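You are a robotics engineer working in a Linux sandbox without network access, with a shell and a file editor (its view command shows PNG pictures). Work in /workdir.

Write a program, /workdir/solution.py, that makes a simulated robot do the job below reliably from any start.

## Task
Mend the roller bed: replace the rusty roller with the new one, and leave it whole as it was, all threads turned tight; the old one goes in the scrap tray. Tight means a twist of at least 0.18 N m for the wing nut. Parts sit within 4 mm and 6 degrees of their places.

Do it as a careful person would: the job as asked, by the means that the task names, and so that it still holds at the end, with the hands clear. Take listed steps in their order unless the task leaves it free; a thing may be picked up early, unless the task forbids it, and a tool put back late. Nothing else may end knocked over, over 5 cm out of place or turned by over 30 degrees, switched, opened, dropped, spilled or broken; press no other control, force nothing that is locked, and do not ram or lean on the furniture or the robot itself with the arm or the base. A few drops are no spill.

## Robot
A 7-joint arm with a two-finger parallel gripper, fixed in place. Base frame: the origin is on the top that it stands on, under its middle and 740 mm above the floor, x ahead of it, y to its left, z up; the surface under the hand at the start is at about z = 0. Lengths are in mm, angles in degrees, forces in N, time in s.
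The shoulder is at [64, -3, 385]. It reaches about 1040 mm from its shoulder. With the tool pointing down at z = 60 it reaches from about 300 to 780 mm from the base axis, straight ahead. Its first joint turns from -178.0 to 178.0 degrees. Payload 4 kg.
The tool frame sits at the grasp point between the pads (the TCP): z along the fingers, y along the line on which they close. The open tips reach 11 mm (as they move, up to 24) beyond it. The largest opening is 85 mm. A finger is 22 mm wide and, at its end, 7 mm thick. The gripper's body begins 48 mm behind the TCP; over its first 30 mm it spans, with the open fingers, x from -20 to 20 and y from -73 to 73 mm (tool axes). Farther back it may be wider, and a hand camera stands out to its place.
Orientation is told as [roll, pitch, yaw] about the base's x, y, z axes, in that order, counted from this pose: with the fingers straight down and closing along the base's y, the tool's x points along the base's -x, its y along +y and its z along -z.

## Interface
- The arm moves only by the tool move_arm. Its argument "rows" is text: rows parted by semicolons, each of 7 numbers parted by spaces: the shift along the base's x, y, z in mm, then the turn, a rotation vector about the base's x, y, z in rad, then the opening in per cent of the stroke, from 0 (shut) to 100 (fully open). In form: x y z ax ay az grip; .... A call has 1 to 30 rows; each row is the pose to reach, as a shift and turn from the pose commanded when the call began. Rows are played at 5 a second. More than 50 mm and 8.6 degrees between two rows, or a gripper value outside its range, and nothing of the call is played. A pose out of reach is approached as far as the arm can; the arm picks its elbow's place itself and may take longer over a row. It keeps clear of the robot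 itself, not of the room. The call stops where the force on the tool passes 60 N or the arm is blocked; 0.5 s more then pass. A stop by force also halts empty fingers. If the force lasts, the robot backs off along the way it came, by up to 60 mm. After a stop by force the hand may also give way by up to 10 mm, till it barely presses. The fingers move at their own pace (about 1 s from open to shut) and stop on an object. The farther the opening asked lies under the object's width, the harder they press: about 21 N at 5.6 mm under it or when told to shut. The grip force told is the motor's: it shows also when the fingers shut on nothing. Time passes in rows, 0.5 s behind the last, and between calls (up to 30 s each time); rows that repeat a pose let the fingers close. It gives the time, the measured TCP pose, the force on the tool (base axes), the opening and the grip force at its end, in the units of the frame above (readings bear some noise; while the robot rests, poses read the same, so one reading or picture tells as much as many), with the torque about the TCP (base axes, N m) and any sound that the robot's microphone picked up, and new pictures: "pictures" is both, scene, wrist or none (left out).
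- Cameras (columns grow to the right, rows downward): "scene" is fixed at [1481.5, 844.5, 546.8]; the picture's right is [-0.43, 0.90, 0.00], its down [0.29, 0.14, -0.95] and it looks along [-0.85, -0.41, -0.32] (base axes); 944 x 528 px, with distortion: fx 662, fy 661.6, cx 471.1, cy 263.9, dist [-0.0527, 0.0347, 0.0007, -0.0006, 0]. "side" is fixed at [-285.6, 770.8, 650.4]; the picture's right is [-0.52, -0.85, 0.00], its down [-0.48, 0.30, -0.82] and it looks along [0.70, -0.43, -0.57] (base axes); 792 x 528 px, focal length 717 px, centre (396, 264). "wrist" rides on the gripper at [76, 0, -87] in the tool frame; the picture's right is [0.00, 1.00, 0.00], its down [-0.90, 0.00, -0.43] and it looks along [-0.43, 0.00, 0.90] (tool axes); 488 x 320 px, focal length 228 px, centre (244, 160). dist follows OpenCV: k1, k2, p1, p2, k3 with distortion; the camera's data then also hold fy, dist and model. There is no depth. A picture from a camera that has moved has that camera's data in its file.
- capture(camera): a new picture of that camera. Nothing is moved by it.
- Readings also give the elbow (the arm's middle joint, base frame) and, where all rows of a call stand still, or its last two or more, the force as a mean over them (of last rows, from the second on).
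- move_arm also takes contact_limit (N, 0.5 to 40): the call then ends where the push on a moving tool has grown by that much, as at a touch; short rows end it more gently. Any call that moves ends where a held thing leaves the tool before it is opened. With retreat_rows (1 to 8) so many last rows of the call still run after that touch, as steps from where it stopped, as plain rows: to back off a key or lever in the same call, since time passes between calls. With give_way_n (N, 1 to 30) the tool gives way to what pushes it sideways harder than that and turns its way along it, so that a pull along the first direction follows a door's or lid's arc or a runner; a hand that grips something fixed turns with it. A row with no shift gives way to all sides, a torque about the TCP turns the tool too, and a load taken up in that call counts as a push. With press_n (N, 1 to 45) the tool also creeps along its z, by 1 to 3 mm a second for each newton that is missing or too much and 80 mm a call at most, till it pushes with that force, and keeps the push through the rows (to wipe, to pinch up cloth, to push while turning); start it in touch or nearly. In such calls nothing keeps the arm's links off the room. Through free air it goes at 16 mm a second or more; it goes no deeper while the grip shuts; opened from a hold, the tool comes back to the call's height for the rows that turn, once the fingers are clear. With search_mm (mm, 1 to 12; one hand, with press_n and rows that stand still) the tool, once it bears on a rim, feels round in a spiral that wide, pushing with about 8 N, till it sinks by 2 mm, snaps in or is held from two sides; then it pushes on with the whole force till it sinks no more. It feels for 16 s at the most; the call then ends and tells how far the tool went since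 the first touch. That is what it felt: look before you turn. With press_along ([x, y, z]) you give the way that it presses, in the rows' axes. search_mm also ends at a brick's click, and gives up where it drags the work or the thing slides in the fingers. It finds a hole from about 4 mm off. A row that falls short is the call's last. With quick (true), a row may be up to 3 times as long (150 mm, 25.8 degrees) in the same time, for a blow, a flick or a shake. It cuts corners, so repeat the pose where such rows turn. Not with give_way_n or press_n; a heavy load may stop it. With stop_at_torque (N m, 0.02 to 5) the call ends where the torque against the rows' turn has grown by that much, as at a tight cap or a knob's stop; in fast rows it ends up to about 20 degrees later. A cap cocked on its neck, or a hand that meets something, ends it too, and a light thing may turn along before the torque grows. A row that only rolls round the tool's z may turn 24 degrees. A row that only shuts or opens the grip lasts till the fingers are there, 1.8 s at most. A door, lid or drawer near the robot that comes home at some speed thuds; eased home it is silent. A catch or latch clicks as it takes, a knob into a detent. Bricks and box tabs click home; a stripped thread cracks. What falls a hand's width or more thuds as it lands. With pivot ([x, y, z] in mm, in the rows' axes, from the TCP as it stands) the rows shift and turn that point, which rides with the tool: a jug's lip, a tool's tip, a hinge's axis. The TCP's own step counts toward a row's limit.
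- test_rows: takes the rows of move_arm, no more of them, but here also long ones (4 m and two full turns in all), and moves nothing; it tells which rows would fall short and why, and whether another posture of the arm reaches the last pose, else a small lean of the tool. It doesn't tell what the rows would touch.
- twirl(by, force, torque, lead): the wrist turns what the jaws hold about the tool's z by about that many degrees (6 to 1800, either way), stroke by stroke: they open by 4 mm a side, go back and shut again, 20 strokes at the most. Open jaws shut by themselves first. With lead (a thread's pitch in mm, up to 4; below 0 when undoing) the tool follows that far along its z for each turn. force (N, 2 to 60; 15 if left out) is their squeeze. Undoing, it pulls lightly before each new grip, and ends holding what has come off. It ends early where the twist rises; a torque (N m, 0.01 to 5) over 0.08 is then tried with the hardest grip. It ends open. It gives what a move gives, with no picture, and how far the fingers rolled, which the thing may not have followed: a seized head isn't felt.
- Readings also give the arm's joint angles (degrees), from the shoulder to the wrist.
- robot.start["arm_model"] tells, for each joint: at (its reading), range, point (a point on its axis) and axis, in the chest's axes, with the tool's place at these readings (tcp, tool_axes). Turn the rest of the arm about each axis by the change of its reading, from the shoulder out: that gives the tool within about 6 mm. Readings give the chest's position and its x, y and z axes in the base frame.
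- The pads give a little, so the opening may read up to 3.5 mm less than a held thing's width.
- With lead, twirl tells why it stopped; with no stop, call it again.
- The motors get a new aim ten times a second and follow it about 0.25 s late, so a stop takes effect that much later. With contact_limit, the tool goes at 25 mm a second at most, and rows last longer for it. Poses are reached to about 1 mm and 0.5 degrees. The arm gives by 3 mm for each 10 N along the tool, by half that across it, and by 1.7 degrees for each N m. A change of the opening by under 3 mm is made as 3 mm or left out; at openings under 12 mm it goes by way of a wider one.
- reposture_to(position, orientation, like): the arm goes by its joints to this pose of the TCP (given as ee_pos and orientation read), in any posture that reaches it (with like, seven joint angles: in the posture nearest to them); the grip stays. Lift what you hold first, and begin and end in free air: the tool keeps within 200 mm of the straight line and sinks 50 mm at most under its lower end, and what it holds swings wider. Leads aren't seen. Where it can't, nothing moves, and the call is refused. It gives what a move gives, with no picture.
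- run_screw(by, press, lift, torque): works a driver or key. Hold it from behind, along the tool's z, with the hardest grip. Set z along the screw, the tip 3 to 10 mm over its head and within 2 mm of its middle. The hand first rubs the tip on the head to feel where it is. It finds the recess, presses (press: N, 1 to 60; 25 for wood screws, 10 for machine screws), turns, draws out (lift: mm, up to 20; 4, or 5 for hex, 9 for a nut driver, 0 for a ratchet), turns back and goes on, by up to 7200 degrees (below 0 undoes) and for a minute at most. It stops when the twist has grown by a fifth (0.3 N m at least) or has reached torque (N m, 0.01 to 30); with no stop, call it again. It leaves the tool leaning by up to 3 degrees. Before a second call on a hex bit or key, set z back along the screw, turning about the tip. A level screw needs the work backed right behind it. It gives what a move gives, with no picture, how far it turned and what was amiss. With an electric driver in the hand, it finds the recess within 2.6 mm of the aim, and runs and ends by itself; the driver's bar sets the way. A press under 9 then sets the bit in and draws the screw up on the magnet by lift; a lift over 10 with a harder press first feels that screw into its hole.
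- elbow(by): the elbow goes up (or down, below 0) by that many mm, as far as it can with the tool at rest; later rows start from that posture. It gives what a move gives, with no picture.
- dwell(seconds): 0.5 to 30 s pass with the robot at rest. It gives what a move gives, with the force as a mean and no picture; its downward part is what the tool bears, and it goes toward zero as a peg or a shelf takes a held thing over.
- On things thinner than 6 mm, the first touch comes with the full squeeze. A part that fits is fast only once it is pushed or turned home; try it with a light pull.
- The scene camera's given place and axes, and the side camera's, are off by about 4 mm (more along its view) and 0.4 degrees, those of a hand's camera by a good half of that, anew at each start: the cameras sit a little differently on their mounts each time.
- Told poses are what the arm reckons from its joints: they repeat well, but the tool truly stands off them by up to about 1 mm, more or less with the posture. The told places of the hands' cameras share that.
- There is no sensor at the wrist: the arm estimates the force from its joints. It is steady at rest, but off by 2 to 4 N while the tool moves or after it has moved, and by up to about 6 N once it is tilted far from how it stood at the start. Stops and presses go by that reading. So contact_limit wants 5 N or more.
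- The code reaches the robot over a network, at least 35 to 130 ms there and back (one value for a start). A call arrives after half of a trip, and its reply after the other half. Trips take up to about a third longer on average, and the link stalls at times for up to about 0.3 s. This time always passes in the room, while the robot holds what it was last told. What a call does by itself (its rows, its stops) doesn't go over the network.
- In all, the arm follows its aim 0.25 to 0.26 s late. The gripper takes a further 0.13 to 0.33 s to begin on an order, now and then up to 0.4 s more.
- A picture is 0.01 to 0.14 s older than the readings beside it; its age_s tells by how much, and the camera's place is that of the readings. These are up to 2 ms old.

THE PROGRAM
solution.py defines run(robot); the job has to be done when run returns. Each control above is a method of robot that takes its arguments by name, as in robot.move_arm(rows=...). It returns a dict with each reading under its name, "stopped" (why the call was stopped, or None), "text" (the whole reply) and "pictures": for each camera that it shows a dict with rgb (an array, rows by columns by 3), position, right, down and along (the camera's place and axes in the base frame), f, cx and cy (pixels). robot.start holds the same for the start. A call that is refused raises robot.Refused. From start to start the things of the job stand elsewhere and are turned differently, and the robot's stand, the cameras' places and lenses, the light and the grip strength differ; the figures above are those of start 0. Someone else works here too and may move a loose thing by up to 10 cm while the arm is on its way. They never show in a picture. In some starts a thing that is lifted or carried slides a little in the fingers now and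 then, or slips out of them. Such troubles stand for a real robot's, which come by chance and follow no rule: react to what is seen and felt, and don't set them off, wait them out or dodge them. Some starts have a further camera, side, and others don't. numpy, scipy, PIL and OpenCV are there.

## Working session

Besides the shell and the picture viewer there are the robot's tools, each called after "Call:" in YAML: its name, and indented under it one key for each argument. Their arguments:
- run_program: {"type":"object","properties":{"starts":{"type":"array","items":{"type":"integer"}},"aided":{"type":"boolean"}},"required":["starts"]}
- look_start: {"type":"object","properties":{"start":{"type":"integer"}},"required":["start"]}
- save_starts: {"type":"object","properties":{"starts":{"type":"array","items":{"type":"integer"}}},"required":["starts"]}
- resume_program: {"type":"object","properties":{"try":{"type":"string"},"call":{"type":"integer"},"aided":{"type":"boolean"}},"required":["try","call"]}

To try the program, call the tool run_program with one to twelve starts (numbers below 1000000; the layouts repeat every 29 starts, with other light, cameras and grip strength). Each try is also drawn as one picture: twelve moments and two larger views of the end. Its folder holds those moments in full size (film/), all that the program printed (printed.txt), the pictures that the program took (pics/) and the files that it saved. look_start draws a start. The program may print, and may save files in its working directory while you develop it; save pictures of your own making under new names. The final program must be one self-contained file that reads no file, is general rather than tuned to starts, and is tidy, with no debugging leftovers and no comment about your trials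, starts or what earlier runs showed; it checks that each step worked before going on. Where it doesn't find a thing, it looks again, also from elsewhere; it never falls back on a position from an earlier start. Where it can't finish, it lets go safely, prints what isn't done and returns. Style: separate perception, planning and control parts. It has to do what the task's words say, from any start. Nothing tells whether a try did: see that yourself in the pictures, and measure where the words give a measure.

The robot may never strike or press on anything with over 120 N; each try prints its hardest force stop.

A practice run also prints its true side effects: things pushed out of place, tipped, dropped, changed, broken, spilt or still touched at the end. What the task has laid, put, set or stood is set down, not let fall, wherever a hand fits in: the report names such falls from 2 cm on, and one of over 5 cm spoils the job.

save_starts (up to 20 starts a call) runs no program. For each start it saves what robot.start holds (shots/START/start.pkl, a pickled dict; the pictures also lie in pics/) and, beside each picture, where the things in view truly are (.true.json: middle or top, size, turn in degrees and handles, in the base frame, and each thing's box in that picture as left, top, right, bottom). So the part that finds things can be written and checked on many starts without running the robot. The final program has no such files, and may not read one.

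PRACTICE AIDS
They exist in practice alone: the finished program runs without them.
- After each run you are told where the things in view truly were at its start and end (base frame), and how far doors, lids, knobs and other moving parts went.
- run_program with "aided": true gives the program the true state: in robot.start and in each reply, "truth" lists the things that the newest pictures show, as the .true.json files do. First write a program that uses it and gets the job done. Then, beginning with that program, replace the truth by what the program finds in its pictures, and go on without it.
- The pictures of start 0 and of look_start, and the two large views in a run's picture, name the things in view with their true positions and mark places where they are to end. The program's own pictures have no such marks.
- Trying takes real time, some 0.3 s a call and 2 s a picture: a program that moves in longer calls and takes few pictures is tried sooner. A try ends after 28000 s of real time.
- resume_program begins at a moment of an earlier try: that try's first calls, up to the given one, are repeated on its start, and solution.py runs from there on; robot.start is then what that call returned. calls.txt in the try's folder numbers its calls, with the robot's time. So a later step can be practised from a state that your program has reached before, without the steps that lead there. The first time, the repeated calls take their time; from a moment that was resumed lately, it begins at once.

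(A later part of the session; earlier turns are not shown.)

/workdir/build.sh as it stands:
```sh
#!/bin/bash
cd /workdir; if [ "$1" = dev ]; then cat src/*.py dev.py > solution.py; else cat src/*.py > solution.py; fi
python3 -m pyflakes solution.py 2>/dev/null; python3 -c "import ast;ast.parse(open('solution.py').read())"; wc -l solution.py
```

```bash
cd /workdir && cat src/45_nuts.py src/50_job.py; cat dev.py
```

```text
# ======================================================================================
# Skills: the wing nuts
# ======================================================================================

def on_stud(nut):
    return nut.pose.distance(nut.seat) < THREAD_TOP - BRIDGE_TOP + 1


class NutTurner:
    """Turns a wing nut on its stud in half turns of the wrist, gripping the hub along the wings."""

    SWING, OPENING = 90.0, 50.0
    THREAD_ANGLE = 360 * (THREAD_TOP - BRIDGE_TOP) / PITCH
    AIMED_TWIST, LEAST_TWIST = 0.6, 0.35

    def __init__(self, worker, nut):
        self.worker, self.arm, self.nut = worker, worker.arm, nut

    def tool_at(self, angle, foot):
        """The tool at a wrist angle, on the nut with its foot at this height."""
        stud = self.nut.seat.p
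        return hand_down((stud[0], stud[1], max(foot, stud[2]) + NUT.grip[2]), bearing(stud) + angle)

    def grip(self):
        if not 13 < self.arm.set_opening(0) < NUT_SIZE[0] + 3:
            raise Lost(self.nut)

    def reach(self):
        """Come down on the nut on its stud and grip it."""
        arm, worker, foot = self.arm, self.worker, self.nut.pose.p[2]
        arm.set_opening(self.OPENING)
        worker.travel(self.tool_at(0, foot).raised(HOVER))
        wings = find_wings(arm.look(), self.nut.pose)
        tool = self.tool_at(wrap(wings - bearing(self.nut.seat.p) + 10, 180) - 10, foot)
        worker.travel(tool.raised(HOVER))
        arm.feel(tool, worker.PUSH)
        if arm.pose.distance(tool) > 3.5:
            raise Blocked("the fingers do not get down to the wing nut")
        self.grip()

    def felt_on_stud(self):
        """Whether a nut that was lost over its stud has fallen onto it."""
        nut, last = self.nut, self.nut.pose
        if np.linalg.norm((last.p - nut.seat.p)[:2]) > 25:
            return False
        try:
            nut.pose, nut.lost = nut.seat.at_height(THREAD_TOP), False
            self.reach()
        except Setback:
            nut.pose, nut.lost = last, True
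        self.worker.back_off()
        return not nut.lost

    def regrip(self, angle, foot):
        """Let go, turn the wrist back to an angle and take the nut again."""
        self.worker.held = None
        self.arm.set_opening(self.OPENING)
        if self.arm.aim.tilt < 179:
            self.arm.move(self.tool_at(wrist_angle(self.arm.aim), foot))
        if self.arm.roll(angle - wrist_angle(self.arm.aim)):
            self.arm.settle()
        self.arm.move(self.tool_at(angle, foot))
        self.grip()

    def rises(self):
        """Whether the nut follows a light pull; if it does not, the hand goes back down."""
        arm, aim, before = self.arm, self.arm.aim, self.arm.pose.p[2]
        for pull in (3, 5.5, 8):
            arm.move(aim.raised(pull))
            if arm.pose.p[2] - before > 1.5:
                return True
            if arm.lift < -4:
                break
        arm.move(aim)
        return False

    def undo(self):
        """Turn the nut off its thread and lift it off the stud."""
        arm, foot = self.arm, self.nut.pose.p[2]
        self.reach()
        for stroke in range(int(2 * self.THREAD_ANGLE / 180)):
            angle = self.SWING - wrist_angle(arm.aim)
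            if not arm.roll(angle, PITCH * angle / 360, step=20 if stroke else 10, stop_at_torque=2.0):
                raise Trouble("the wing nut is seized") if abs(arm.twist) > 1 else Setback("the wing nut slips in the fingers")
            foot = min(foot + PITCH * angle / 360, THREAD_TOP)
            self.nut.pose = self.nut.seat.at_height(foot)
            if foot > THREAD_TOP - 2.3 and self.rises() and self.lift_off():
                return
            self.regrip(-self.SWING, foot)
        raise Trouble("the wing nut does not come off")

    def lift_off(self):
        worker, aim = self.worker, self.arm.aim
        worker.take_hold(self.nut, usual_hold(NUT))
        if worker.feel(aim.at_height(STUD_TOP + 12 + NUT.grip[2]), worker.PUSH):
            return True
        self.arm.move(aim.raised(-3))
        return False

    def bring(self):
        """Take the nut, from the bench or where it lies loose on its stud, and hold it over the thread."""
        worker = self.worker
        if on_stud(self.nut):
            self.reach()
            worker.take_hold(self.nut, usual_hold(NUT))
            return
        worker.take(self.nut, lambda hold: 0.0)
        heading = (self.tool_at(self.SWING, THREAD_TOP) @ worker.hold).yaw
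        if not worker.hover_over(Pose.flat(*self.nut.seat.p[:2], heading, THREAD_TOP), STUD_TOP + 12 - THREAD_TOP):
            raise Setback("the wing nut cannot be put on as it is held")

    def swing_to(self, angle, sink=0.0):
        """Turn the hand about the stud."""
        start, shares = self.arm.aim, np.linspace(0, 1, 25)[1:]
        by = angle - wrist_angle(start)
        if abs(by) > 20:
            self.arm.follow([start.swung(self.nut.seat.p, turn("z", by * t)).raised(-sink * t) for t in shares], stop_at_torque=0.6)
        self.worker.check_hold()

    def put_on(self):
        """Feel the nut down onto its thread and turn it till the thread has caught."""
        arm, worker = self.arm, self.worker
        self.bring()
        for _ in range(3):
            self.swing_to(self.SWING)
            tool = arm.aim.raised(THREAD_TOP - worker.held_pose.p[2])
            worker.feel(tool.raised(-3), worker.TOUCH)
            if arm.pose.p[2] > tool.p[2] + 2:
                worker.feel(arm.aim.raised(-4), worker.TOUCH)
            if arm.pose.p[2] > tool.p[2] + 3.5:
                arm.seek_hole(worker.TOUCH, 6)
            self.swing_to(-self.SWING, sink=PITCH)
            if not self.rises():
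                worker.held, self.nut.pose = None, self.nut.seat.at_height(THREAD_TOP)
                return
        raise Setback("the wing nut does not catch the thread")

    def tighten(self):
        """Turn a nut that has caught down the thread till it is tight."""
        arm, turned = self.arm, 90.0
        while turned < 2 * self.THREAD_ANGLE:
            self.regrip(self.SWING, THREAD_TOP - PITCH * turned / 360)
            step = 20 if turned < 0.8 * self.THREAD_ANGLE else 8
            arm.roll(-2 * self.SWING, -PITCH / 2, step, stop_at_torque=0.45)
            while arm.twist < self.AIMED_TWIST and wrist_angle(arm.aim) > 3 - self.SWING:
                arm.roll(-6 if arm.twist < 0.25 else -3)
            turned += self.SWING - wrist_angle(arm.aim)
            if arm.twist >= self.AIMED_TWIST:
                held_against = arm.twist
                arm.set_opening(self.OPENING)
                if held_against - arm.twist > self.LEAST_TWIST:
                    arm.move(arm.aim.raised(HOVER))
                    if turned < 0.7 * self.THREAD_ANGLE:
                        raise Trouble("the wing nut jams before it is down")
                    self.nut.pose = self.nut.seat
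                    return
        raise Trouble("the wing nut does not get tight")


# ======================================================================================
# The job
# ======================================================================================

class Job:
    """Takes stock and does the steps in their order."""

    def __init__(self, robot):
        self.arm, self.world = Arm(robot), World()
        self.worker = Worker(self.arm, self.world)
        self.nuts, self.guides = [], []
        self.bridge = self.rusty = self.new = self.tray = None

    # ---- taking stock ----

    def overview(self, point, angle):
        """A view from high over a point, or None if the arm cannot get there."""
        arm = self.arm
        outward = unit((point - SHOULDER) * (1, 1, 0))
        radius = np.clip(np.linalg.norm((point - SHOULDER)[:2]), 330, 630)
        tool = hand_down(SHOULDER + radius * outward, bearing(point) + angle).at_height(HIGH_UP)
        if not arm.rise_to(HIGH_UP):
            return None
        if not arm.follow(arc(arm.aim, tool, 45)):
            try:
                arm.reposture(tool)
            except Blocked:
                return None
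        arm.settle()
        return arm.look()

    def first_sight_of_bed(self):
        arm = self.arm
        views = [View(picture) for picture in arm.robot.start["pictures"].values()]
        for _ in range(2):
            places = [pose.p for pose in spot_bed(views)[:3]]
            places += [SHOULDER + turn("z", swing) @ (arm.aim.p - SHOULDER) for swing in (0, -25, 25)]
            for place in places:
                view = self.overview(place, 0)
                bed = view and find_bed(view)
                if bed:
                    return bed
            views = arm.fixed_views()
        raise Trouble("the roller bed is nowhere to be seen")

    def find_around_bed(self, views, kind, needed):
        """A thing that stands around the bed; if it is needed and not in the views, look from other places."""
        bed, known = self.world.bed, self.world.boxes()

        def seek(some, centre, radius, least=SURE):
            return search([view.behind(known) for view in some], kind, centre, radius, least)

        pose = seek(views, bed.p, 560 if kind is TRAY else 460)
        if needed:
            for x, (y, angle) in itertools.product((330, -330), ((120, 90), (-80, -90))):
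                view = None if pose else self.overview(bed((x, y, 0)), angle)
                if view:
                    views.append(view)
                    pose = seek(views[::-1], bed((x, y, 0)), 330)
            pose = pose or seek(views, bed.p, 560, FAINT)
            if pose is None:
                raise Trouble(f"the {kind.name} is nowhere to be seen")
        return pose and Thing(kind, pose)

    def survey(self):
        """Find the bed and all around it, and plan where the parts that come off will wait."""
        arm, world = self.arm, self.world
        arm.set_opening(Arm.STROKE)
        arm.rise_to(HIGH_UP)
        arm.unwind()
        bed = self.first_sight_of_bed()
        views = [view for view in (self.overview(bed.p, angle) for angle in (-95, 0, 95)) if view]
        bed, arm.mount = calibrate(views, bed)
        self.take_stock(views, bed)
        for nut, angle in zip(self.nuts, (70, -70)):
            self.worker.travel(hand_down(nut.pose.p + (0, 0, 60), bearing(nut.pose.p) + angle))
            views.append(arm.look())
        bed, arm.mount = calibrate(views, bed)
        self.take_stock(views, bed)
        self.look_over_tray(views)
        world.bench = Bench(views, bed)
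        plan_waiting(world, self.guides + [self.bridge], self.nuts)

    def look_over_tray(self, views):
        """From the side the tray shows only its far rims, and those may be hidden; from above it shows both ends."""
        tray, known = self.tray, self.world.boxes(self.tray)
        above = self.worker.look_from(tray.pose.p, 290, tray.pose.yaw + 90, tray)
        if above:
            tray.pose = search([above] + [view.behind(known) for view in views], TRAY, tray.pose.p, 150) or tray.pose

    def take_stock(self, views, bed):
        def part(kind, x, y, yaw, z):
            seat = bed @ Pose.flat(x, y, yaw, z)
            return Thing(kind, seat, seat)

        world, slot = self.world, find_rusty_slot(views, bed)
        self.nuts = [part(NUT, 0, y, 0, BRIDGE_TOP) for y in (-RAIL_Y, RAIL_Y)]
        self.guides = [part(GUIDE, 0, y, 0, RAIL_TOP) for y in (-RAIL_Y, RAIL_Y)]
        self.bridge, self.rusty = part(BRIDGE, 0, 0, 90, GUIDE_TOP), part(RUSTY_ROLLER, slot, 0, 90, SLOT_Z)
        world.bed, world.things = bed, self.nuts + self.guides + [self.bridge, self.rusty]
        world.fixed = STAND_BOXES + moved(FRAME_BOXES, bed)
        world.fixed += [box for x in SLOTS_X if x != slot for box in part(NEW_ROLLER, x, 0, 90, SLOT_Z).boxes]
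        found = {}
        for kind in (LEAFLET, TRAY, NEW_ROLLER, REST):
            found[kind] = self.find_around_bed(views, kind, needed=kind in (TRAY, NEW_ROLLER))
            world.things += [found[kind]] if found[kind] else []
        self.tray, self.new = found[TRAY], found[NEW_ROLLER]
        self.new.seat = self.rusty.seat
        if found[LEAFLET]:      # the guide beside it goes first, which leaves the bed's open side to the hand
            self.guides.sort(key=lambda guide: guide.seat.distance(found[LEAFLET].pose))
        if not found[REST] and self.new.pose.p[2] > ROLLER_RADIUS + 4:
            world.things.append(Thing(REST, self.new.pose.at_height(0)))

    # ---- the steps ----

    def persist(self, thing, step):
        """Do a step till it has worked. After a setback, first find the thing again and stand it up."""
        worker, setback = self.worker, None
        for _ in range(14):
            try:
                if worker.held:
                    worker.park()
                worker.mend_posture()
                if thing.lost and not (thing.kind is NUT and NutTurner(worker, thing).felt_on_stud()):
                    worker.locate(thing)
                if thing.kind.upright:
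                    worker.stand_up(thing)
                else:
                    step(thing)
                    return
            except Setback as latest:
                setback = latest
                worker.back_off()
        raise Trouble(setback or f"the {thing.kind.name} does not stand up")

    def setting_cost(self, thing, goal):
        return lambda hold: plan_setting(self.world, thing, hold, goal)[0] if goal else 0.0

    def remove(self, thing):
        if thing.parking and thing.pose.near(thing.parking, 20, 45 if thing.kind is NUT else 5):
            return
        if thing.kind is NUT and on_stud(thing):
            NutTurner(self.worker, thing).undo()
        else:
            self.worker.take(thing, self.setting_cost(thing, thing.parking))
        self.worker.park()

    def in_tray(self, pose):
        ends = self.tray.pose.local(pose(grid((-ROLLER_BODY / 2, ROLLER_BODY / 2), [0], [0])))
        return bool(np.all(np.abs(ends) < np.multiply(TRAY_SIZE, (0.5, 0.5, 0.9))))

    def scrap(self, roller):
        if not self.in_tray(roller.pose):
            self.worker.take(roller, lambda hold: plan_scrapping(self.world, roller, hold, self.tray)[0])
            self.lay_in_tray(roller)
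            roller.pose = self.worker.see_again(roller)
            if not self.in_tray(roller.pose):
                raise Lost(roller)

    def lay_in_tray(self, roller):
        arm, worker, tray = self.arm, self.worker, self.tray
        for _ in range(4):
            _, pose = plan_scrapping(self.world, roller, worker.hold, tray)
            if pose is None:
                break
            worker.travel((pose @ worker.hold.inverse()).raised(HOVER))
            seen = worker.confirm(tray, tray.pose, 30, 20)
            if seen and seen.near(tray.pose, 4, 2):
                worker.inspect()
                tool = pose @ worker.hold.inverse()
                worker.feel(tool, worker.TOUCH)
                if arm.pose.p[2] > tool.p[2] + 2:
                    worker.feel(tool, worker.TOUCH)
                worker.inspect()
                if worker.held_pose.near(level(roller.kind, pose), 7, 5):
                    worker.let_go(spare=8)
                    roller.pose = level(roller.kind, pose).at_height(TRAY_FLOOR + ROLLER_RADIUS)
                    return
                worker.feel(tool.raised(HOVER), worker.PULL)
            if seen:
                tray.pose = seen
            else:
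                worker.locate(tray)
        raise Setback("the rusty roller could not be laid in the tray")

    def fit(self, thing):
        worker = self.worker
        if not thing.seated:
            worker.take(thing, self.setting_cost(thing, thing.seat))
            worker.insert()
            if not worker.in_seat(thing, worker.see_again(thing)):
                raise Lost(thing)
        thing.pose, thing.parking = thing.seat, None

    def fasten(self, nut):
        turner = NutTurner(self.worker, nut)
        turner.put_on()
        turner.tighten()
        nut.parking = None

    def steps(self):
        """What is to be done, in order: (in words, thing, step)."""
        return ([("take off a wing nut", nut, self.remove) for nut in self.nuts]
                + [("take off the bridge", self.bridge, self.remove)]
                + [("take off a side guide", guide, self.remove) for guide in self.guides]
                + [("lay the rusty roller in the scrap tray", self.rusty, self.scrap),
                   ("fit the new roller", self.new, self.fit)]
                + [("put back a side guide", guide, self.fit) for guide in self.guides]
                + [("put back the bridge", self.bridge, self.fit)]
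                + [("turn a wing nut on and tight", nut, self.fasten) for nut in self.nuts])

    def withdraw(self):
        """Set down what is held, open the fingers and take the hand up and clear."""
        arm, worker = self.arm, self.worker
        try:
            if worker.held:
                worker.park()
        except Trouble:
            arm.feel(arm.aim.at_height(NUT.grip[2]), worker.TOUCH)
        worker.held = None
        worker.back_off()
        arm.rise_to(260)

    def run(self):
        to_do = [("find the things and mend the bed",)]
        try:
            self.survey()
            to_do = self.steps()
            while to_do:
                self.persist(*to_do[0][1:])
                to_do.pop(0)
        except Trouble as trouble:
            print(f"Stopped: {trouble}. Not done: " + "; ".join(step[0] for step in to_do) + ".")
        else:
            print("The roller bed is mended.")
        self.withdraw()


def run(robot):
    Job(robot).run()


# ---- development logging ----
import time as _time, pickle as _pickle, traceback as _tb
np.set_printoptions(precision=1, suppress=True, linewidth=220)
_L = open('log.txt', 'w'); _C = open('all.txt', 'w'); _S = dict(depth=0, n=0, job=None, looks=[], ev=[])
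def _log(*a): print('  ' * _S['depth'] + ' '.join(str(x) for x in a), file=_L, flush=True)
def _p(p):
    if p is None or p is False: return str(p)
    return '%s%s' % (p.p, Rotation.from_matrix(p.R).as_euler('xyz', degrees=True))
def _h(h): return 'None' if h is None else '%s%s' % (h.p, Rotation.from_matrix(TOOL_DOWN.T @ turn('z', 180) @ h.R).as_rotvec(degrees=True))
_note = Arm.note
def _note2(self, r):
    _note(self, r); _S['n'] += 1
    print('#%d t%.1f' % (_S['n'] - 1, r['t']), _p(self.pose), 'aim', _p(getattr(self, 'aim', None)), 'F', r['force'], 'T', r['wrist_torque'], 'w', self.width, np.array(r['joint angles']).round(), (r['stopped'] or '')[:60], file=_C, flush=True)
    if _S['n'] > 1 and (r['stopped'] or r.get('sounds') or r.get('sound')):
        _log('#%d t%.0f' % (_S['n'] - 1, r['t']), self.pose.p, 'F', r['force'], 'Tz', self.twist, 'w', self.width, (r['stopped'] or '')[:110], r.get('sounds') or r.get('sound') or '')
Arm.note = _note2
_play = Arm.play
def _play2(self, *a, **k):
    r = _play(self, *a, **k)
    if not r and not self.reading['stopped']: _log('SHORT #%d' % (_S['n'] - 1), _p(self.pose), self.reading['text'][:420].replace('\n', ' | '))
    return r
Arm.play = _play2
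_look = Arm.look
def _look2(self):
    v = _look(self); w = _S['job'].worker
    _S['looks'].append(dict(n=_S['n'] - 1, pic={k: x for k, x in self.reading['pictures']['wrist'].items() if k != 'rgb'}, mount=self.mount, tool=(self.pose.p, self.pose.R), width=self.width,
        truth=self.reading.get('truth'), held=w.held and w.held.kind.name, hold=w.held and (w.hold.p, w.hold.R)))
    return v
Arm.look = _look2
def _true(kind, pose):
    T = _S['job'].arm.reading.get('truth') or []
    name = {'bridge': 'gauge bridge'}.get(kind.name, kind.name)
    if kind.upright: kind, pose = kind.upright, pose @ kind.standing
    T = [t for t in T if t['name'] == name]
    if not T or pose is None: return ''
    c = pose((0, 0, 0 if kind.round else kind.boxes[0].high[2] / 2))
    t = min(T, key=lambda t: np.linalg.norm(c - t['centre']))
    return 'ERR %s yaw %.1f tilt %s' % (c - t['centre'], wrap(pose.yaw - t['yaw'] - (0 if kind in (NUT, GUIDE) else 90), 180), t['tilt'])
def _wrap(cls, name, show=None):
    f = getattr(cls, name)
    def g(self, *a, **k):
        th = [x for x in a if isinstance(x, Thing)]
        _log('>', name, th[0].kind.name if th else '', '#%d' % (_S['n'] - 1)); _S['depth'] += 1
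        if name in ('locate', 'stand_up', 'get_free'): _S['ev'].append('%s %s #%d' % (name, th[0].kind.name, _S['n'] - 1))
        if name == 'back_off': _S['ev'].append('back #%d' % (_S['n'] - 1))
        _S['q'] = 0
        try:
            r = f(self, *a, **k)
            if show: _log('=', show(self, r, *a))
            return r
        except Exception as e:
            _log('!', repr(e)); raise
        finally: _S['depth'] -= 1
    setattr(cls, name, g)
def _after(cls, name, show):
    f = getattr(cls, name)
    def g(self, *a, **k):
        _S['q'] = 0; r = f(self, *a, **k); _log(name, '#%d' % (_S['n'] - 1), show(self, r, *a)); return r
    setattr(cls, name, g)
_fit = fit_edges
def fit_edges(*a, **k):
    r = _fit(*a, **k); _S['q'] = max(r[1], _S.get('q', 0)); return r
_after(Worker, 'inspect', lambda s, r: '%s q%.2f %s %s' % (r, _S['q'], _h(s.hold), _true(s.held.kind, s.arm.pose @ s.hold)))
_after(Worker, 'still_there', lambda s, r, t, g, d: '%s q%.2f %s %s' % (r, _S['q'], _p(g.pose), _true(t.kind, g.pose)))
_wrap(Worker, 'see_again', lambda s, r, t: 'q%.2f %s %s' % (_S['q'], t.seat and _p(t.seat.inverse() @ r), _true(t.kind, r)))
_after(NutTurner, 'rises', lambda s, r: '%s %s' % (r, s.arm.pose.p))
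_after(NutTurner, 'grip', lambda s, r: '%s w%s' % (s.arm.pose.p - s.nut.seat.p, s.arm.width))
for _n in ('take', 'park', 'let_go', 'lift', 'stand_up', 'back_off', 'get_free'): _wrap(Worker, _n)
_unflip = Arm.reposture
def _unflip2(self, t):
    _S['ev'].append('REPOSTURE #%d' % (_S['n'] - 1)); _unflip(self, t)
Arm.reposture = _unflip2
_wrap(Worker, 'insert', lambda s, r, *a: r)
_wrap(Worker, 'locate', lambda s, r, t: '%s %s %s' % ('TOPPLED' if t.kind.upright else '', _p(t.pose), _true(t.kind, t.pose)))
for _n in ('undo', 'put_on', 'tighten', 'felt_on_stud', 'reach', 'bring'): _wrap(NutTurner, _n, lambda s, r: r)
for _n in ('remove', 'scrap', 'fit', 'fasten', 'lay_in_tray'): _wrap(Job, _n)
_wrap(Job, 'survey', lambda s, r: '%s mount %s\n' % (_p(s.world.bed), s.arm.mount) + '\n'.join('    %s %s -> %s' % (t.kind.name, _p(t.pose), _p(t.parking)) for t in s.world.things))
_ch = Worker.check_hold
def _ch2(self):
    try: _ch(self)
    except Lost as e:
        _S['ev'].append('DROP %s #%d z%.0f' % (str(e)[4:16], _S['n'] - 1, self.arm.pose.p[2])); raise
Worker.check_hold = _ch2
def run(robot):
    _S['job'] = Job(robot)
    try: _S['job'].run()
    except Exception: print(_tb.format_exc()[-700:])
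    print('; '.join(_S['ev']), 'calls', _S['n'], 't', _S['job'].arm.reading['t'])
    _pickle.dump(_S['looks'], open('looks.pkl', 'wb'))
```

```bash
cd /workdir && cp -r src src_v6 && ./build.sh dev && python3 unused.py
```

```text
2441 solution.py
arg nut_outline eye
arg upturned_nut_outline eye
arg rest_outline eye
arg leaflet_outline eye
local upturned_bridge ends
lines 2351 >120: 44 >130: 4 max 134
```

Call:
run_program:
  starts: [151,152,153,154,155,156,157,158,159,160,161,162]
  aided: true

```text
start 151: the program ran to its end; ended at 974 s after 547 calls; force stops 0; side effects: none; picture: runs/054_start151/film.png
truly, at the start (base frame, mm): roller middle [236.0, 335.0, 47.0], turned 45.0 degrees; roller middle [281.0, 380.0, 47.0], turned 45.0 degrees; new roller middle [125.0, 253.0, 27.0], turned 45.0 degrees; roller middle [372.0, 471.0, 47.0], turned 45.0 degrees; side guide middle [371.0, 336.0, 68.0], turned 45.0 degrees; side guide middle [237.0, 470.0, 68.0], turned 45.0 degrees; gauge bridge middle [304.0, 403.0, 97.0], turned 45.0 degrees; wing nut middle [371.0, 336.0, 123.0], turned 45.0 degrees; wing nut middle [237.0, 470.0, 123.0], turned 45.0 degrees; rusty roller middle [327.0, 426.0, 47.0], turned 45.0 degrees; bed scrap top [436.0, 699.0, 4.0], turned 33.0 degrees
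truly, at the end (base frame, mm): roller middle [236.0, 335.0, 47.0], turned 45.0 degrees; roller middle [281.0, 380.0, 47.0], turned 45.0 degrees; new roller middle [326.0, 426.0, 47.0], turned 45.0 degrees; roller middle [372.0, 471.0, 47.0], turned 45.0 degrees; side guide middle [372.0, 336.0, 68.0], turned 45.0 degrees; side guide middle [236.0, 471.0, 68.0], turned 45.0 degrees; gauge bridge middle [304.0, 403.0, 97.0], turned 45.0 degrees; wing nut middle [371.0, 336.0, 123.0], turned -120.0 degrees; wing nut middle [237.0, 470.0, 123.0], turned 102.0 degrees; rusty roller middle [433.0, 698.0, 23.0], turned 33.0 degrees; bed scrap top [436.0, 699.0, 4.0], turned 33.0 degrees; leaflet middle [-7.0, 624.0, 133.0], turned 48.0 degrees; scrap tray middle [436.0, 699.0, 20.0], turned 33.0 degrees
The roller bed is mended.
back #545 calls 548 t 973.6

start 152: the program ran to its end; ended at 972 s after 537 calls; force stops 0; side effects: none; picture: runs/054_start152/film.png
truly, at the start (base frame, mm): roller middle [655.0, -117.0, 47.0], turned 135.0 degrees; roller middle [610.0, -72.0, 47.0], turned 135.0 degrees; new roller middle [737.0, -228.0, 27.0], turned 135.0 degrees; roller middle [519.0, 19.0, 47.0], turned 135.0 degrees; side guide middle [654.0, 18.0, 68.0], turned 135.0 degrees; side guide middle [520.0, -116.0, 68.0], turned 135.0 degrees; gauge bridge middle [587.0, -49.0, 97.0], turned 135.0 degrees; wing nut middle [654.0, 18.0, 123.0], turned 135.0 degrees; wing nut middle [520.0, -116.0, 123.0], turned 135.0 degrees; rusty roller middle [564.0, -27.0, 47.0], turned 135.0 degrees; bed scrap top [317.0, 143.0, 4.0], turned 144.0 degrees; scrap tray middle [317.0, 143.0, 20.0], turned 144.0 degrees
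truly, at the end (base frame, mm): roller middle [655.0, -117.0, 47.0], turned 135.0 degrees; roller middle [610.0, -72.0, 47.0], turned 135.0 degrees; new roller middle [565.0, -25.0, 47.0], turned 135.0 degrees; roller middle [519.0, 19.0, 47.0], turned 135.0 degrees; side guide middle [655.0, 18.0, 68.0], turned 135.0 degrees; side guide middle [520.0, -116.0, 68.0], turned 135.0 degrees; gauge bridge middle [587.0, -48.0, 97.0], turned 135.0 degrees; wing nut middle [654.0, 18.0, 123.0], turned -131.0 degrees; wing nut middle [520.0, -116.0, 123.0], turned -147.0 degrees; rusty roller middle [318.0, 142.0, 23.0], turned 144.0 degrees; bed scrap top [317.0, 143.0, 4.0], turned 144.0 degrees; leaflet middle [293.0, -245.0, 133.0], turned 138.0 degrees; scrap tray middle [317.0, 143.0, 20.0], turned 144.0 degrees
The roller bed is mended.
back #535 calls 538 t 972.2

start 153: the program ran to its end; ended at 990 s after 578 calls; force stops 0; side effects: none; picture: runs/054_start153/film.png
truly, at the start (base frame, mm): roller middle [165.0, 264.0, 47.0], turned 45.0 degrees; roller middle [211.0, 310.0, 47.0], turned 45.0 degrees; new roller middle [75.0, 460.0, 19.0], turned -48.0 degrees; roller middle [301.0, 400.0, 47.0], turned 45.0 degrees; side guide middle [300.0, 265.0, 68.0], turned 45.0 degrees; side guide middle [166.0, 400.0, 68.0], turned 45.0 degrees; gauge bridge middle [233.0, 332.0, 97.0], turned 45.0 degrees; wing nut middle [300.0, 265.0, 123.0], turned 45.0 degrees; wing nut middle [166.0, 400.0, 123.0], turned 45.0 degrees; rusty roller middle [256.0, 355.0, 47.0], turned 45.0 degrees; bed scrap top [399.0, 701.0, 4.0], turned 11.0 degrees; leaflet middle [-12.0, 605.0, 133.0], turned 41.0 degrees
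truly, at the end (base frame, mm): roller middle [165.0, 264.0, 47.0], turned 45.0 degrees; roller middle [211.0, 310.0, 47.0], turned 45.0 degrees; new roller middle [256.0, 356.0, 47.0], turned 45.0 degrees; roller middle [301.0, 400.0, 47.0], turned 45.0 degrees; side guide middle [301.0, 266.0, 68.0], turned 45.0 degrees; side guide middle [166.0, 400.0, 68.0], turned 45.0 degrees; gauge bridge middle [233.0, 333.0, 97.0], turned 45.0 degrees; wing nut middle [300.0, 265.0, 123.0], turned -62.0 degrees; wing nut middle [166.0, 400.0, 123.0], turned 94.0 degrees; rusty roller middle [401.0, 702.0, 23.0], turned 11.0 degrees; bed scrap top [399.0, 701.0, 4.0], turned 11.0 degrees; leaflet middle [-12.0, 605.0, 133.0], turned 41.0 degrees
The roller bed is mended.
back #576 calls 579 t 989.5

start 154: the program ran to its end; ended at 978 s after 544 calls; force stops 0; side effects: none; picture: runs/054_start154/film.png
truly, at the start (base frame, mm): roller middle [454.0, -80.0, 47.0], turned 0.0 degrees; roller middle [518.0, -80.0, 47.0], turned 0.0 degrees; new roller middle [477.0, 92.0, 19.0], turned -106.0 degrees; roller middle [646.0, -80.0, 47.0], turned 0.0 degrees; side guide middle [550.0, -175.0, 68.0], turned 0.0 degrees; side guide middle [550.0, 15.0, 68.0], turned 0.0 degrees; gauge bridge middle [550.0, -80.0, 97.0], turned 0.0 degrees; wing nut middle [550.0, -175.0, 123.0], turned 0.0 degrees; wing nut middle [550.0, 15.0, 123.0], turned 0.0 degrees; rusty roller middle [582.0, -80.0, 47.0], turned 0.0 degrees; bed scrap top [934.0, 35.0, 4.0], turned 18.0 degrees; leaflet middle [601.0, 289.0, 133.0], turned 3.0 degrees
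truly, at the end (base frame, mm): roller middle [454.0, -80.0, 47.0], turned 0.0 degrees; roller middle [518.0, -80.0, 47.0], turned 0.0 degrees; new roller middle [582.0, -80.0, 47.0], turned 180.0 degrees; roller middle [646.0, -80.0, 47.0], turned 0.0 degrees; side guide middle [550.0, -176.0, 68.0], turned 0.0 degrees; side guide middle [550.0, 15.0, 68.0], turned 0.0 degrees; gauge bridge middle [551.0, -80.0, 97.0], turned 0.0 degrees; wing nut middle [550.0, -175.0, 123.0], turned -168.0 degrees; wing nut middle [550.0, 15.0, 123.0], turned -123.0 degrees; rusty roller middle [975.0, 49.0, 23.0], turned 18.0 degrees; bed scrap top [934.0, 36.0, 4.0], turned 18.0 degrees; leaflet middle [601.0, 289.0, 133.0], turned 3.0 degrees
The roller bed is mended.
back #268; locate rusty roller #269; back #542 calls 545 t 978.4

start 155: the program ran to its end; ended at 1122 s after 667 calls; force stops 0; side effects: none; picture: runs/054_start155/film.png
truly, at the start (base frame, mm): roller middle [725.0, -188.0, 47.0], turned 135.0 degrees; roller middle [680.0, -143.0, 47.0], turned 135.0 degrees; new roller middle [808.0, -299.0, 27.0], turned 135.0 degrees; roller middle [590.0, -52.0, 47.0], turned 135.0 degrees; side guide middle [725.0, -53.0, 68.0], turned 135.0 degrees; side guide middle [590.0, -187.0, 68.0], turned 135.0 degrees; gauge bridge middle [658.0, -120.0, 97.0], turned 135.0 degrees; wing nut middle [725.0, -53.0, 123.0], turned 135.0 degrees; wing nut middle [590.0, -187.0, 123.0], turned 135.0 degrees; rusty roller middle [635.0, -98.0, 47.0], turned 135.0 degrees; bed scrap top [299.0, 85.0, 4.0], turned 143.0 degrees; leaflet middle [442.0, -287.0, 133.0], turned 142.0 degrees; scrap tray middle [299.0, 85.0, 20.0], turned 143.0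 degrees
truly, at the end (base frame, mm): roller middle [725.0, -188.0, 47.0], turned 135.0 degrees; roller middle [680.0, -143.0, 47.0], turned 135.0 degrees; new roller middle [636.0, -96.0, 47.0], turned -45.0 degrees; roller middle [590.0, -52.0, 47.0], turned 135.0 degrees; side guide middle [725.0, -52.0, 68.0], turned 135.0 degrees; side guide middle [590.0, -186.0, 68.0], turned 135.0 degrees; gauge bridge middle [657.0, -120.0, 97.0], turned 135.0 degrees; wing nut middle [725.0, -53.0, 123.0], turned -146.0 degrees; wing nut middle [590.0, -187.0, 123.0], turned -132.0 degrees; rusty roller middle [300.0, 85.0, 23.0], turned 142.0 degrees; bed scrap top [299.0, 85.0, 4.0], turned 143.0 degrees; leaflet middle [442.0, -287.0, 133.0], turned 142.0 degrees
The roller bed is mended.
DROP side guide i #246 z139; back #246; locate side guide #248; DROP side guide i #332 z165; back #332; locate side guide #334; back #371; locate side guide #372; DROP side guide i #391 z65; back #391; locate side guide #393; stand_up side guide #402; locate side guide #426; back #665 calls 668 t 1122.5

start 156: the program ran to its end; ended at 997 s after 547 calls; force stops 0; side effects: none; picture: runs/054_start156/film.png
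truly, at the start (base frame, mm): roller middle [307.0, 335.0, 47.0], turned 45.0 degrees; roller middle [352.0, 380.0, 47.0], turned 45.0 degrees; new roller middle [196.0, 253.0, 27.0], turned 45.0 degrees; roller middle [443.0, 471.0, 47.0], turned 45.0 degrees; side guide middle [442.0, 336.0, 68.0], turned 45.0 degrees; side guide middle [308.0, 470.0, 68.0], turned 45.0 degrees; gauge bridge middle [375.0, 403.0, 97.0], turned 45.0 degrees; wing nut middle [442.0, 336.0, 123.0], turned 45.0 degrees; wing nut middle [307.0, 470.0, 123.0], turned 45.0 degrees; rusty roller middle [397.0, 426.0, 47.0], turned 45.0 degrees; bed scrap top [590.0, 699.0, 4.0], turned 26.0 degrees
truly, at the end (base frame, mm): roller middle [307.0, 335.0, 47.0], turned 45.0 degrees; roller middle [352.0, 380.0, 47.0], turned 45.0 degrees; new roller middle [396.0, 427.0, 47.0], turned 45.0 degrees; roller middle [443.0, 471.0, 47.0], turned 45.0 degrees; side guide middle [443.0, 337.0, 68.0], turned 45.0 degrees; side guide middle [308.0, 471.0, 68.0], turned 45.0 degrees; gauge bridge middle [374.0, 404.0, 97.0], turned 45.0 degrees; wing nut middle [442.0, 336.0, 123.0], turned -96.0 degrees; wing nut middle [308.0, 470.0, 123.0], turned 115.0 degrees; rusty roller middle [621.0, 714.0, 23.0], turned 26.0 degrees; bed scrap top [590.0, 699.0, 4.0], turned 26.0 degrees; leaflet middle [57.0, 528.0, 133.0], turned 50.0 degrees; scrap tray middle [590.0, 699.0, 20.0], turned 26.0 degrees
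The roller bed is mended.
back #265; locate rusty roller #266; back #321; locate side guide #322; back #545 calls 548 t 997.3

start 157: the program ran to its end; ended at 972 s after 543 calls; force stops 0; side effects: none; picture: runs/054_start157/film.png
truly, at the start (base frame, mm): roller middle [454.0, 70.0, 47.0], turned 0.0 degrees; roller middle [518.0, 70.0, 47.0], turned 0.0 degrees; new roller middle [374.0, 157.0, 19.0], turned 15.0 degrees; roller middle [646.0, 70.0, 47.0], turned 0.0 degrees; side guide middle [550.0, -25.0, 68.0], turned 0.0 degrees; side guide middle [550.0, 165.0, 68.0], turned 0.0 degrees; gauge bridge middle [550.0, 70.0, 97.0], turned 0.0 degrees; wing nut middle [550.0, -25.0, 123.0], turned 0.0 degrees; wing nut middle [550.0, 165.0, 123.0], turned 0.0 degrees; rusty roller middle [582.0, 70.0, 47.0], turned 0.0 degrees; bed scrap top [796.0, 95.0, 4.0], turned -1.0 degrees
truly, at the end (base frame, mm): roller middle [454.0, 70.0, 47.0], turned 0.0 degrees; roller middle [518.0, 70.0, 47.0], turned 0.0 degrees; new roller middle [582.0, 69.0, 47.0], turned 0.0 degrees; roller middle [646.0, 70.0, 47.0], turned 0.0 degrees; side guide middle [550.0, -25.0, 68.0], turned 0.0 degrees; side guide middle [549.0, 165.0, 68.0], turned 0.0 degrees; gauge bridge middle [550.0, 70.0, 97.0], turned 0.0 degrees; wing nut middle [550.0, -25.0, 123.0], turned 38.0 degrees; wing nut middle [550.0, 165.0, 123.0], turned -8.0 degrees; rusty roller middle [795.0, 94.0, 23.0], turned -1.0 degrees; bed scrap top [796.0, 95.0, 4.0], turned -1.0 degrees; leaflet middle [635.0, 392.0, 133.0], turned 7.0 degrees; scrap tray middle [796.0, 95.0, 20.0], turned -1.0 degrees
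The roller bed is mended.
back #541 calls 544 t 972.4

start 158: the program ran to its end; ended at 1151 s after 635 calls; force stops 0; side effects: none; picture: runs/054_start158/film.png
truly, at the start (base frame, mm): roller middle [229.0, -342.0, 47.0], turned -45.0 degrees; roller middle [274.0, -387.0, 47.0], turned -45.0 degrees; new roller middle [147.0, -232.0, 27.0], turned -45.0 degrees; roller middle [365.0, -478.0, 47.0], turned -45.0 degrees; side guide middle [230.0, -477.0, 68.0], turned -45.0 degrees; side guide middle [364.0, -343.0, 68.0], turned -45.0 degrees; gauge bridge middle [297.0, -410.0, 97.0], turned -45.0 degrees; wing nut middle [230.0, -477.0, 123.0], turned -45.0 degrees; wing nut middle [364.0, -343.0, 123.0], turned -45.0 degrees; rusty roller middle [320.0, -433.0, 47.0], turned -45.0 degrees; bed scrap top [565.0, -712.0, 4.0], turned -13.0 degrees; leaflet middle [488.0, -144.0, 133.0], turned -30.0 degrees
truly, at the end (base frame, mm): roller middle [229.0, -342.0, 47.0], turned -45.0 degrees; roller middle [274.0, -387.0, 47.0], turned -45.0 degrees; new roller middle [319.0, -433.0, 47.0], turned 135.0 degrees; roller middle [365.0, -478.0, 47.0], turned -45.0 degrees; side guide middle [229.0, -478.0, 68.0], turned -45.0 degrees; side guide middle [364.0, -343.0, 68.0], turned -45.0 degrees; gauge bridge middle [296.0, -411.0, 97.0], turned -45.0 degrees; wing nut middle [230.0, -477.0, 123.0], turned 151.0 degrees; wing nut middle [364.0, -343.0, 123.0], turned -141.0 degrees; rusty roller middle [560.0, -710.0, 23.0], turned 166.0 degrees; bed scrap top [565.0, -712.0, 4.0], turned -13.0 degrees
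The roller bed is mended.
DROP bridge is no #200 z155; back #200; locate bridge #202; back #285; locate rusty roller #286; DROP new roller i #307 z77; back #307; locate new roller #309; back #328; locate new roller #329; DROP side guide i #371 z66; back #371; locate side guide #373; back #447; locate wing nut #448; back #633 calls 636 t 1150.8

start 159: the program ran to its end; ended at 1011 s after 546 calls; force stops 0; side effects: none; picture: runs/054_start159/film.png
truly, at the start (base frame, mm): roller middle [236.0, 335.0, 47.0], turned 45.0 degrees; roller middle [281.0, 380.0, 47.0], turned 45.0 degrees; new roller middle [126.0, 253.0, 27.0], turned 45.0 degrees; roller middle [372.0, 471.0, 47.0], turned 45.0 degrees; side guide middle [371.0, 336.0, 68.0], turned 45.0 degrees; side guide middle [237.0, 470.0, 68.0], turned 45.0 degrees; gauge bridge middle [304.0, 403.0, 97.0], turned 45.0 degrees; wing nut middle [371.0, 336.0, 123.0], turned 45.0 degrees; wing nut middle [237.0, 470.0, 123.0], turned 45.0 degrees; rusty roller middle [327.0, 426.0, 47.0], turned 45.0 degrees; bed scrap top [496.0, 731.0, 4.0], turned 72.0 degrees
truly, at the end (base frame, mm): roller middle [236.0, 335.0, 47.0], turned 45.0 degrees; roller middle [281.0, 380.0, 47.0], turned 45.0 degrees; new roller middle [327.0, 425.0, 47.0], turned 45.0 degrees; roller middle [372.0, 471.0, 47.0], turned 45.0 degrees; side guide middle [372.0, 337.0, 68.0], turned 45.0 degrees; side guide middle [237.0, 471.0, 68.0], turned 45.0 degrees; gauge bridge middle [304.0, 404.0, 97.0], turned 45.0 degrees; wing nut middle [371.0, 336.0, 123.0], turned -85.0 degrees; wing nut middle [237.0, 470.0, 123.0], turned 121.0 degrees; rusty roller middle [506.0, 766.0, 23.0], turned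 73.0 degrees; bed scrap top [496.0, 731.0, 4.0], turned 72.0 degrees; leaflet middle [-3.0, 588.0, 133.0], turned 47.0 degrees; scrap tray middle [496.0, 731.0, 20.0], turned 72.0 degrees
The roller bed is mended.
back #273; locate rusty roller #274; back #544 calls 547 t 1011.3

start 160: the program ran to its end; ended at 921 s after 550 calls; force stops 0; side effects: none; picture: runs/054_start160/film.png
truly, at the start (base frame, mm): roller middle [201.0, 300.0, 47.0], turned 45.0 degrees; roller middle [246.0, 345.0, 47.0], turned 45.0 degrees; new roller middle [66.0, 435.0, 19.0], turned -23.0 degrees; roller middle [336.0, 436.0, 47.0], turned 45.0 degrees; side guide middle [336.0, 301.0, 68.0], turned 45.0 degrees; side guide middle [201.0, 435.0, 68.0], turned 45.0 degrees; gauge bridge middle [269.0, 368.0, 97.0], turned 45.0 degrees; wing nut middle [336.0, 301.0, 123.0], turned 45.0 degrees; wing nut middle [201.0, 435.0, 123.0], turned 45.0 degrees; rusty roller middle [291.0, 390.0, 47.0], turned 45.0 degrees; bed scrap top [414.0, 637.0, 4.0], turned 28.0 degrees
truly, at the end (base frame, mm): roller middle [201.0, 300.0, 47.0], turned 45.0 degrees; roller middle [246.0, 345.0, 47.0], turned 45.0 degrees; new roller middle [292.0, 391.0, 47.0], turned 45.0 degrees; roller middle [336.0, 436.0, 47.0], turned 45.0 degrees; side guide middle [336.0, 302.0, 68.0], turned 45.0 degrees; side guide middle [202.0, 436.0, 68.0], turned 45.0 degrees; gauge bridge middle [269.0, 369.0, 97.0], turned 45.0 degrees; wing nut middle [336.0, 301.0, 123.0], turned -83.0 degrees; wing nut middle [201.0, 435.0, 123.0], turned 121.0 degrees; rusty roller middle [414.0, 637.0, 23.0], turned 28.0 degrees; bed scrap top [414.0, 637.0, 4.0], turned 28.0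 degrees; leaflet middle [35.0, 671.0, 133.0], turned 45.0 degrees; scrap tray middle [414.0, 637.0, 20.0], turned 28.0 degrees
The roller bed is mended.
back #548 calls 551 t 921.5

start 161: the program ran to its end; ended at 955 s after 552 calls; force stops 0; side effects: none; picture: runs/054_start161/film.png
truly, at the start (base frame, mm): roller middle [655.0, -117.0, 47.0], turned 135.0 degrees; roller middle [610.0, -72.0, 47.0], turned 135.0 degrees; new roller middle [737.0, -228.0, 27.0], turned 135.0 degrees; roller middle [519.0, 19.0, 47.0], turned 135.0 degrees; side guide middle [654.0, 18.0, 68.0], turned 135.0 degrees; side guide middle [520.0, -116.0, 68.0], turned 135.0 degrees; gauge bridge middle [587.0, -49.0, 97.0], turned 135.0 degrees; wing nut middle [654.0, 18.0, 123.0], turned 135.0 degrees; wing nut middle [520.0, -116.0, 123.0], turned 135.0 degrees; rusty roller middle [564.0, -27.0, 47.0], turned 135.0 degrees; bed scrap top [340.0, 127.0, 4.0], turned 124.0 degrees; scrap tray middle [340.0, 127.0, 20.0], turned 124.0 degrees
truly, at the end (base frame, mm): roller middle [655.0, -117.0, 47.0], turned 135.0 degrees; roller middle [610.0, -72.0, 47.0], turned 135.0 degrees; new roller middle [565.0, -25.0, 47.0], turned 135.0 degrees; roller middle [519.0, 19.0, 47.0], turned 135.0 degrees; side guide middle [654.0, 18.0, 68.0], turned 135.0 degrees; side guide middle [519.0, -116.0, 68.0], turned 135.0 degrees; gauge bridge middle [587.0, -49.0, 97.0], turned 135.0 degrees; wing nut middle [654.0, 18.0, 123.0], turned -136.0 degrees; wing nut middle [520.0, -116.0, 123.0], turned -150.0 degrees; rusty roller middle [338.0, 130.0, 23.0], turned 124.0 degrees; bed scrap top [340.0, 127.0, 4.0], turned 124.0 degrees; leaflet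 middle [432.0, -290.0, 133.0], turned 144.0 degrees; scrap tray middle [340.0, 127.0, 20.0], turned 124.0 degrees
The roller bed is mended.
back #316; locate side guide #317; back #550 calls 553 t 955.0

start 162: the program ran to its end; ended at 981 s after 539 calls; force stops 0; side effects: none; picture: runs/054_start162/film.png
truly, at the start (base frame, mm): roller middle [330.0, 404.0, 47.0], turned 90.0 degrees; roller middle [330.0, 468.0, 47.0], turned 90.0 degrees; new roller middle [310.0, 267.0, 27.0], turned 90.0 degrees; roller middle [330.0, 596.0, 47.0], turned 90.0 degrees; side guide middle [425.0, 500.0, 68.0], turned 90.0 degrees; side guide middle [235.0, 500.0, 68.0], turned 90.0 degrees; gauge bridge middle [330.0, 500.0, 97.0], turned 90.0 degrees; wing nut middle [425.0, 500.0, 123.0], turned 90.0 degrees; wing nut middle [235.0, 500.0, 123.0], turned 90.0 degrees; rusty roller middle [330.0, 532.0, 47.0], turned 90.0 degrees; bed scrap top [174.0, 823.0, 4.0], turned 86.0 degrees; leaflet middle [-2.0, 454.0, 133.0], turned 93.0 degrees
truly, at the end (base frame, mm): roller middle [330.0, 404.0, 47.0], turned 90.0 degrees; roller middle [330.0, 468.0, 47.0], turned 90.0 degrees; new roller middle [331.0, 533.0, 47.0], turned 90.0 degrees; roller middle [330.0, 596.0, 47.0], turned 90.0 degrees; side guide middle [425.0, 501.0, 68.0], turned 90.0 degrees; side guide middle [236.0, 501.0, 68.0], turned 90.0 degrees; gauge bridge middle [330.0, 501.0, 97.0], turned 90.0 degrees; wing nut middle [425.0, 500.0, 123.0], turned -101.0 degrees; wing nut middle [235.0, 500.0, 123.0], turned 115.0 degrees; rusty roller middle [174.0, 801.0, 23.0], turned -93.0 degrees; bed scrap top [174.0, 823.0, 4.0], turned 86.0 degrees; leaflet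 middle [-2.0, 454.0, 133.0], turned 93.0 degrees; scrap tray middle [174.0, 823.0, 20.0], turned 86.0 degrees
The roller bed is mended.
back #265; locate rusty roller #266; back #537 calls 540 t 981.2
```

```bash
cd /workdir; for r in 017 021 026 028 033 038 040 045 047 054; do for d in runs/${r}_start*; do [ -f $d/printed.txt ] && n=$(grep -o "DROP [a-z ]*" $d/printed.txt | wc -l) && [ $n -gt 0 ] && echo "$d $(grep -o 'DROP [a-z ]* #[0-9]* z[0-9]*' $d/printed.txt | tr '\n' ';')"; done; done; for r in 017 021 026 028 033 038 040 045 047 054; do echo -n "$r: "; ls -d runs/${r}_start* | sed 's/.*start//' | tr '\n' ' '; echo; done
```

```text
runs/017_start2 DROP wing nut sli #471 z161;
runs/017_start5 DROP bridge slipp #342 z61;
runs/017_start7 DROP wing nut sli #455 z162;
runs/021_start0 DROP bridge is no #341 z170;
runs/021_start5 DROP side guide i #294 z65;
runs/026_start0 DROP wing nut is  #361 z165;
runs/026_start7 DROP new roller i #278 z70;
runs/026_start8 DROP wing nut is  #441 z165;
runs/028_start8 DROP bridge is no #365 z66;
runs/033_start32 DROP wing nut is  #470 z165;
runs/038_start41 DROP new roller i #290 z164;DROP side guide i #339 z166;DROP side guide i #388 z167;DROP bridge is no #457 z168;
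runs/038_start42 DROP new roller i #288 z171;DROP side guide i #358 z164;
runs/038_start43 DROP new roller i #315 z170;DROP side guide i #386 z167;DROP wing nut is  #433 z139;DROP wing nut is  #546 z166;
runs/038_start44 DROP new roller i #294 z174;DROP side guide i #366 z151;DROP bridge is no #417 z109;DROP wing nut is  #519 z165;DROP wing nut is  #649 z139;
runs/038_start45 DROP new roller i #293 z177;DROP side guide i #341 z166;DROP bridge is no #414 z167;DROP wing nut is  #463 z165;
runs/038_start46 DROP new roller i #283 z177;DROP side guide i #332 z168;
runs/040_start58 DROP side guide i #230 z163;DROP wing nut is  #422 z165;
runs/047_start118 DROP side guide i #223 z162;
runs/047_start122 DROP bridge is no #201 z157;DROP wing nut is  #382 z55;DROP wing nut is  #494 z58;
runs/047_start124 DROP side guide i #339 z122;
runs/054_start155 DROP side guide i #246 z139;DROP side guide i #332 z165;DROP side guide i #391 z65;
runs/054_start158 DROP bridge is no #200 z155;DROP new roller i #307 z77;DROP side guide i #371 z66;
017: 1 2 3 4 5 6 7 8 
021: 0 2 5 9 
026: 0 1 10 6 7 8 
028: 10 11 12 13 14 15 7 8 
033: 26 27 28 31 32 33 
038: 41 42 43 44 45 46 
040: 48 49 50 51 52 53 54 55 56 57 58 59 
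045: 103 107 110 111 112 113 
047: 110 118 119 120 121 122 123 124 125 126 
054: 151 152 153 154 155 156 157 158 159 160 161 162 
```

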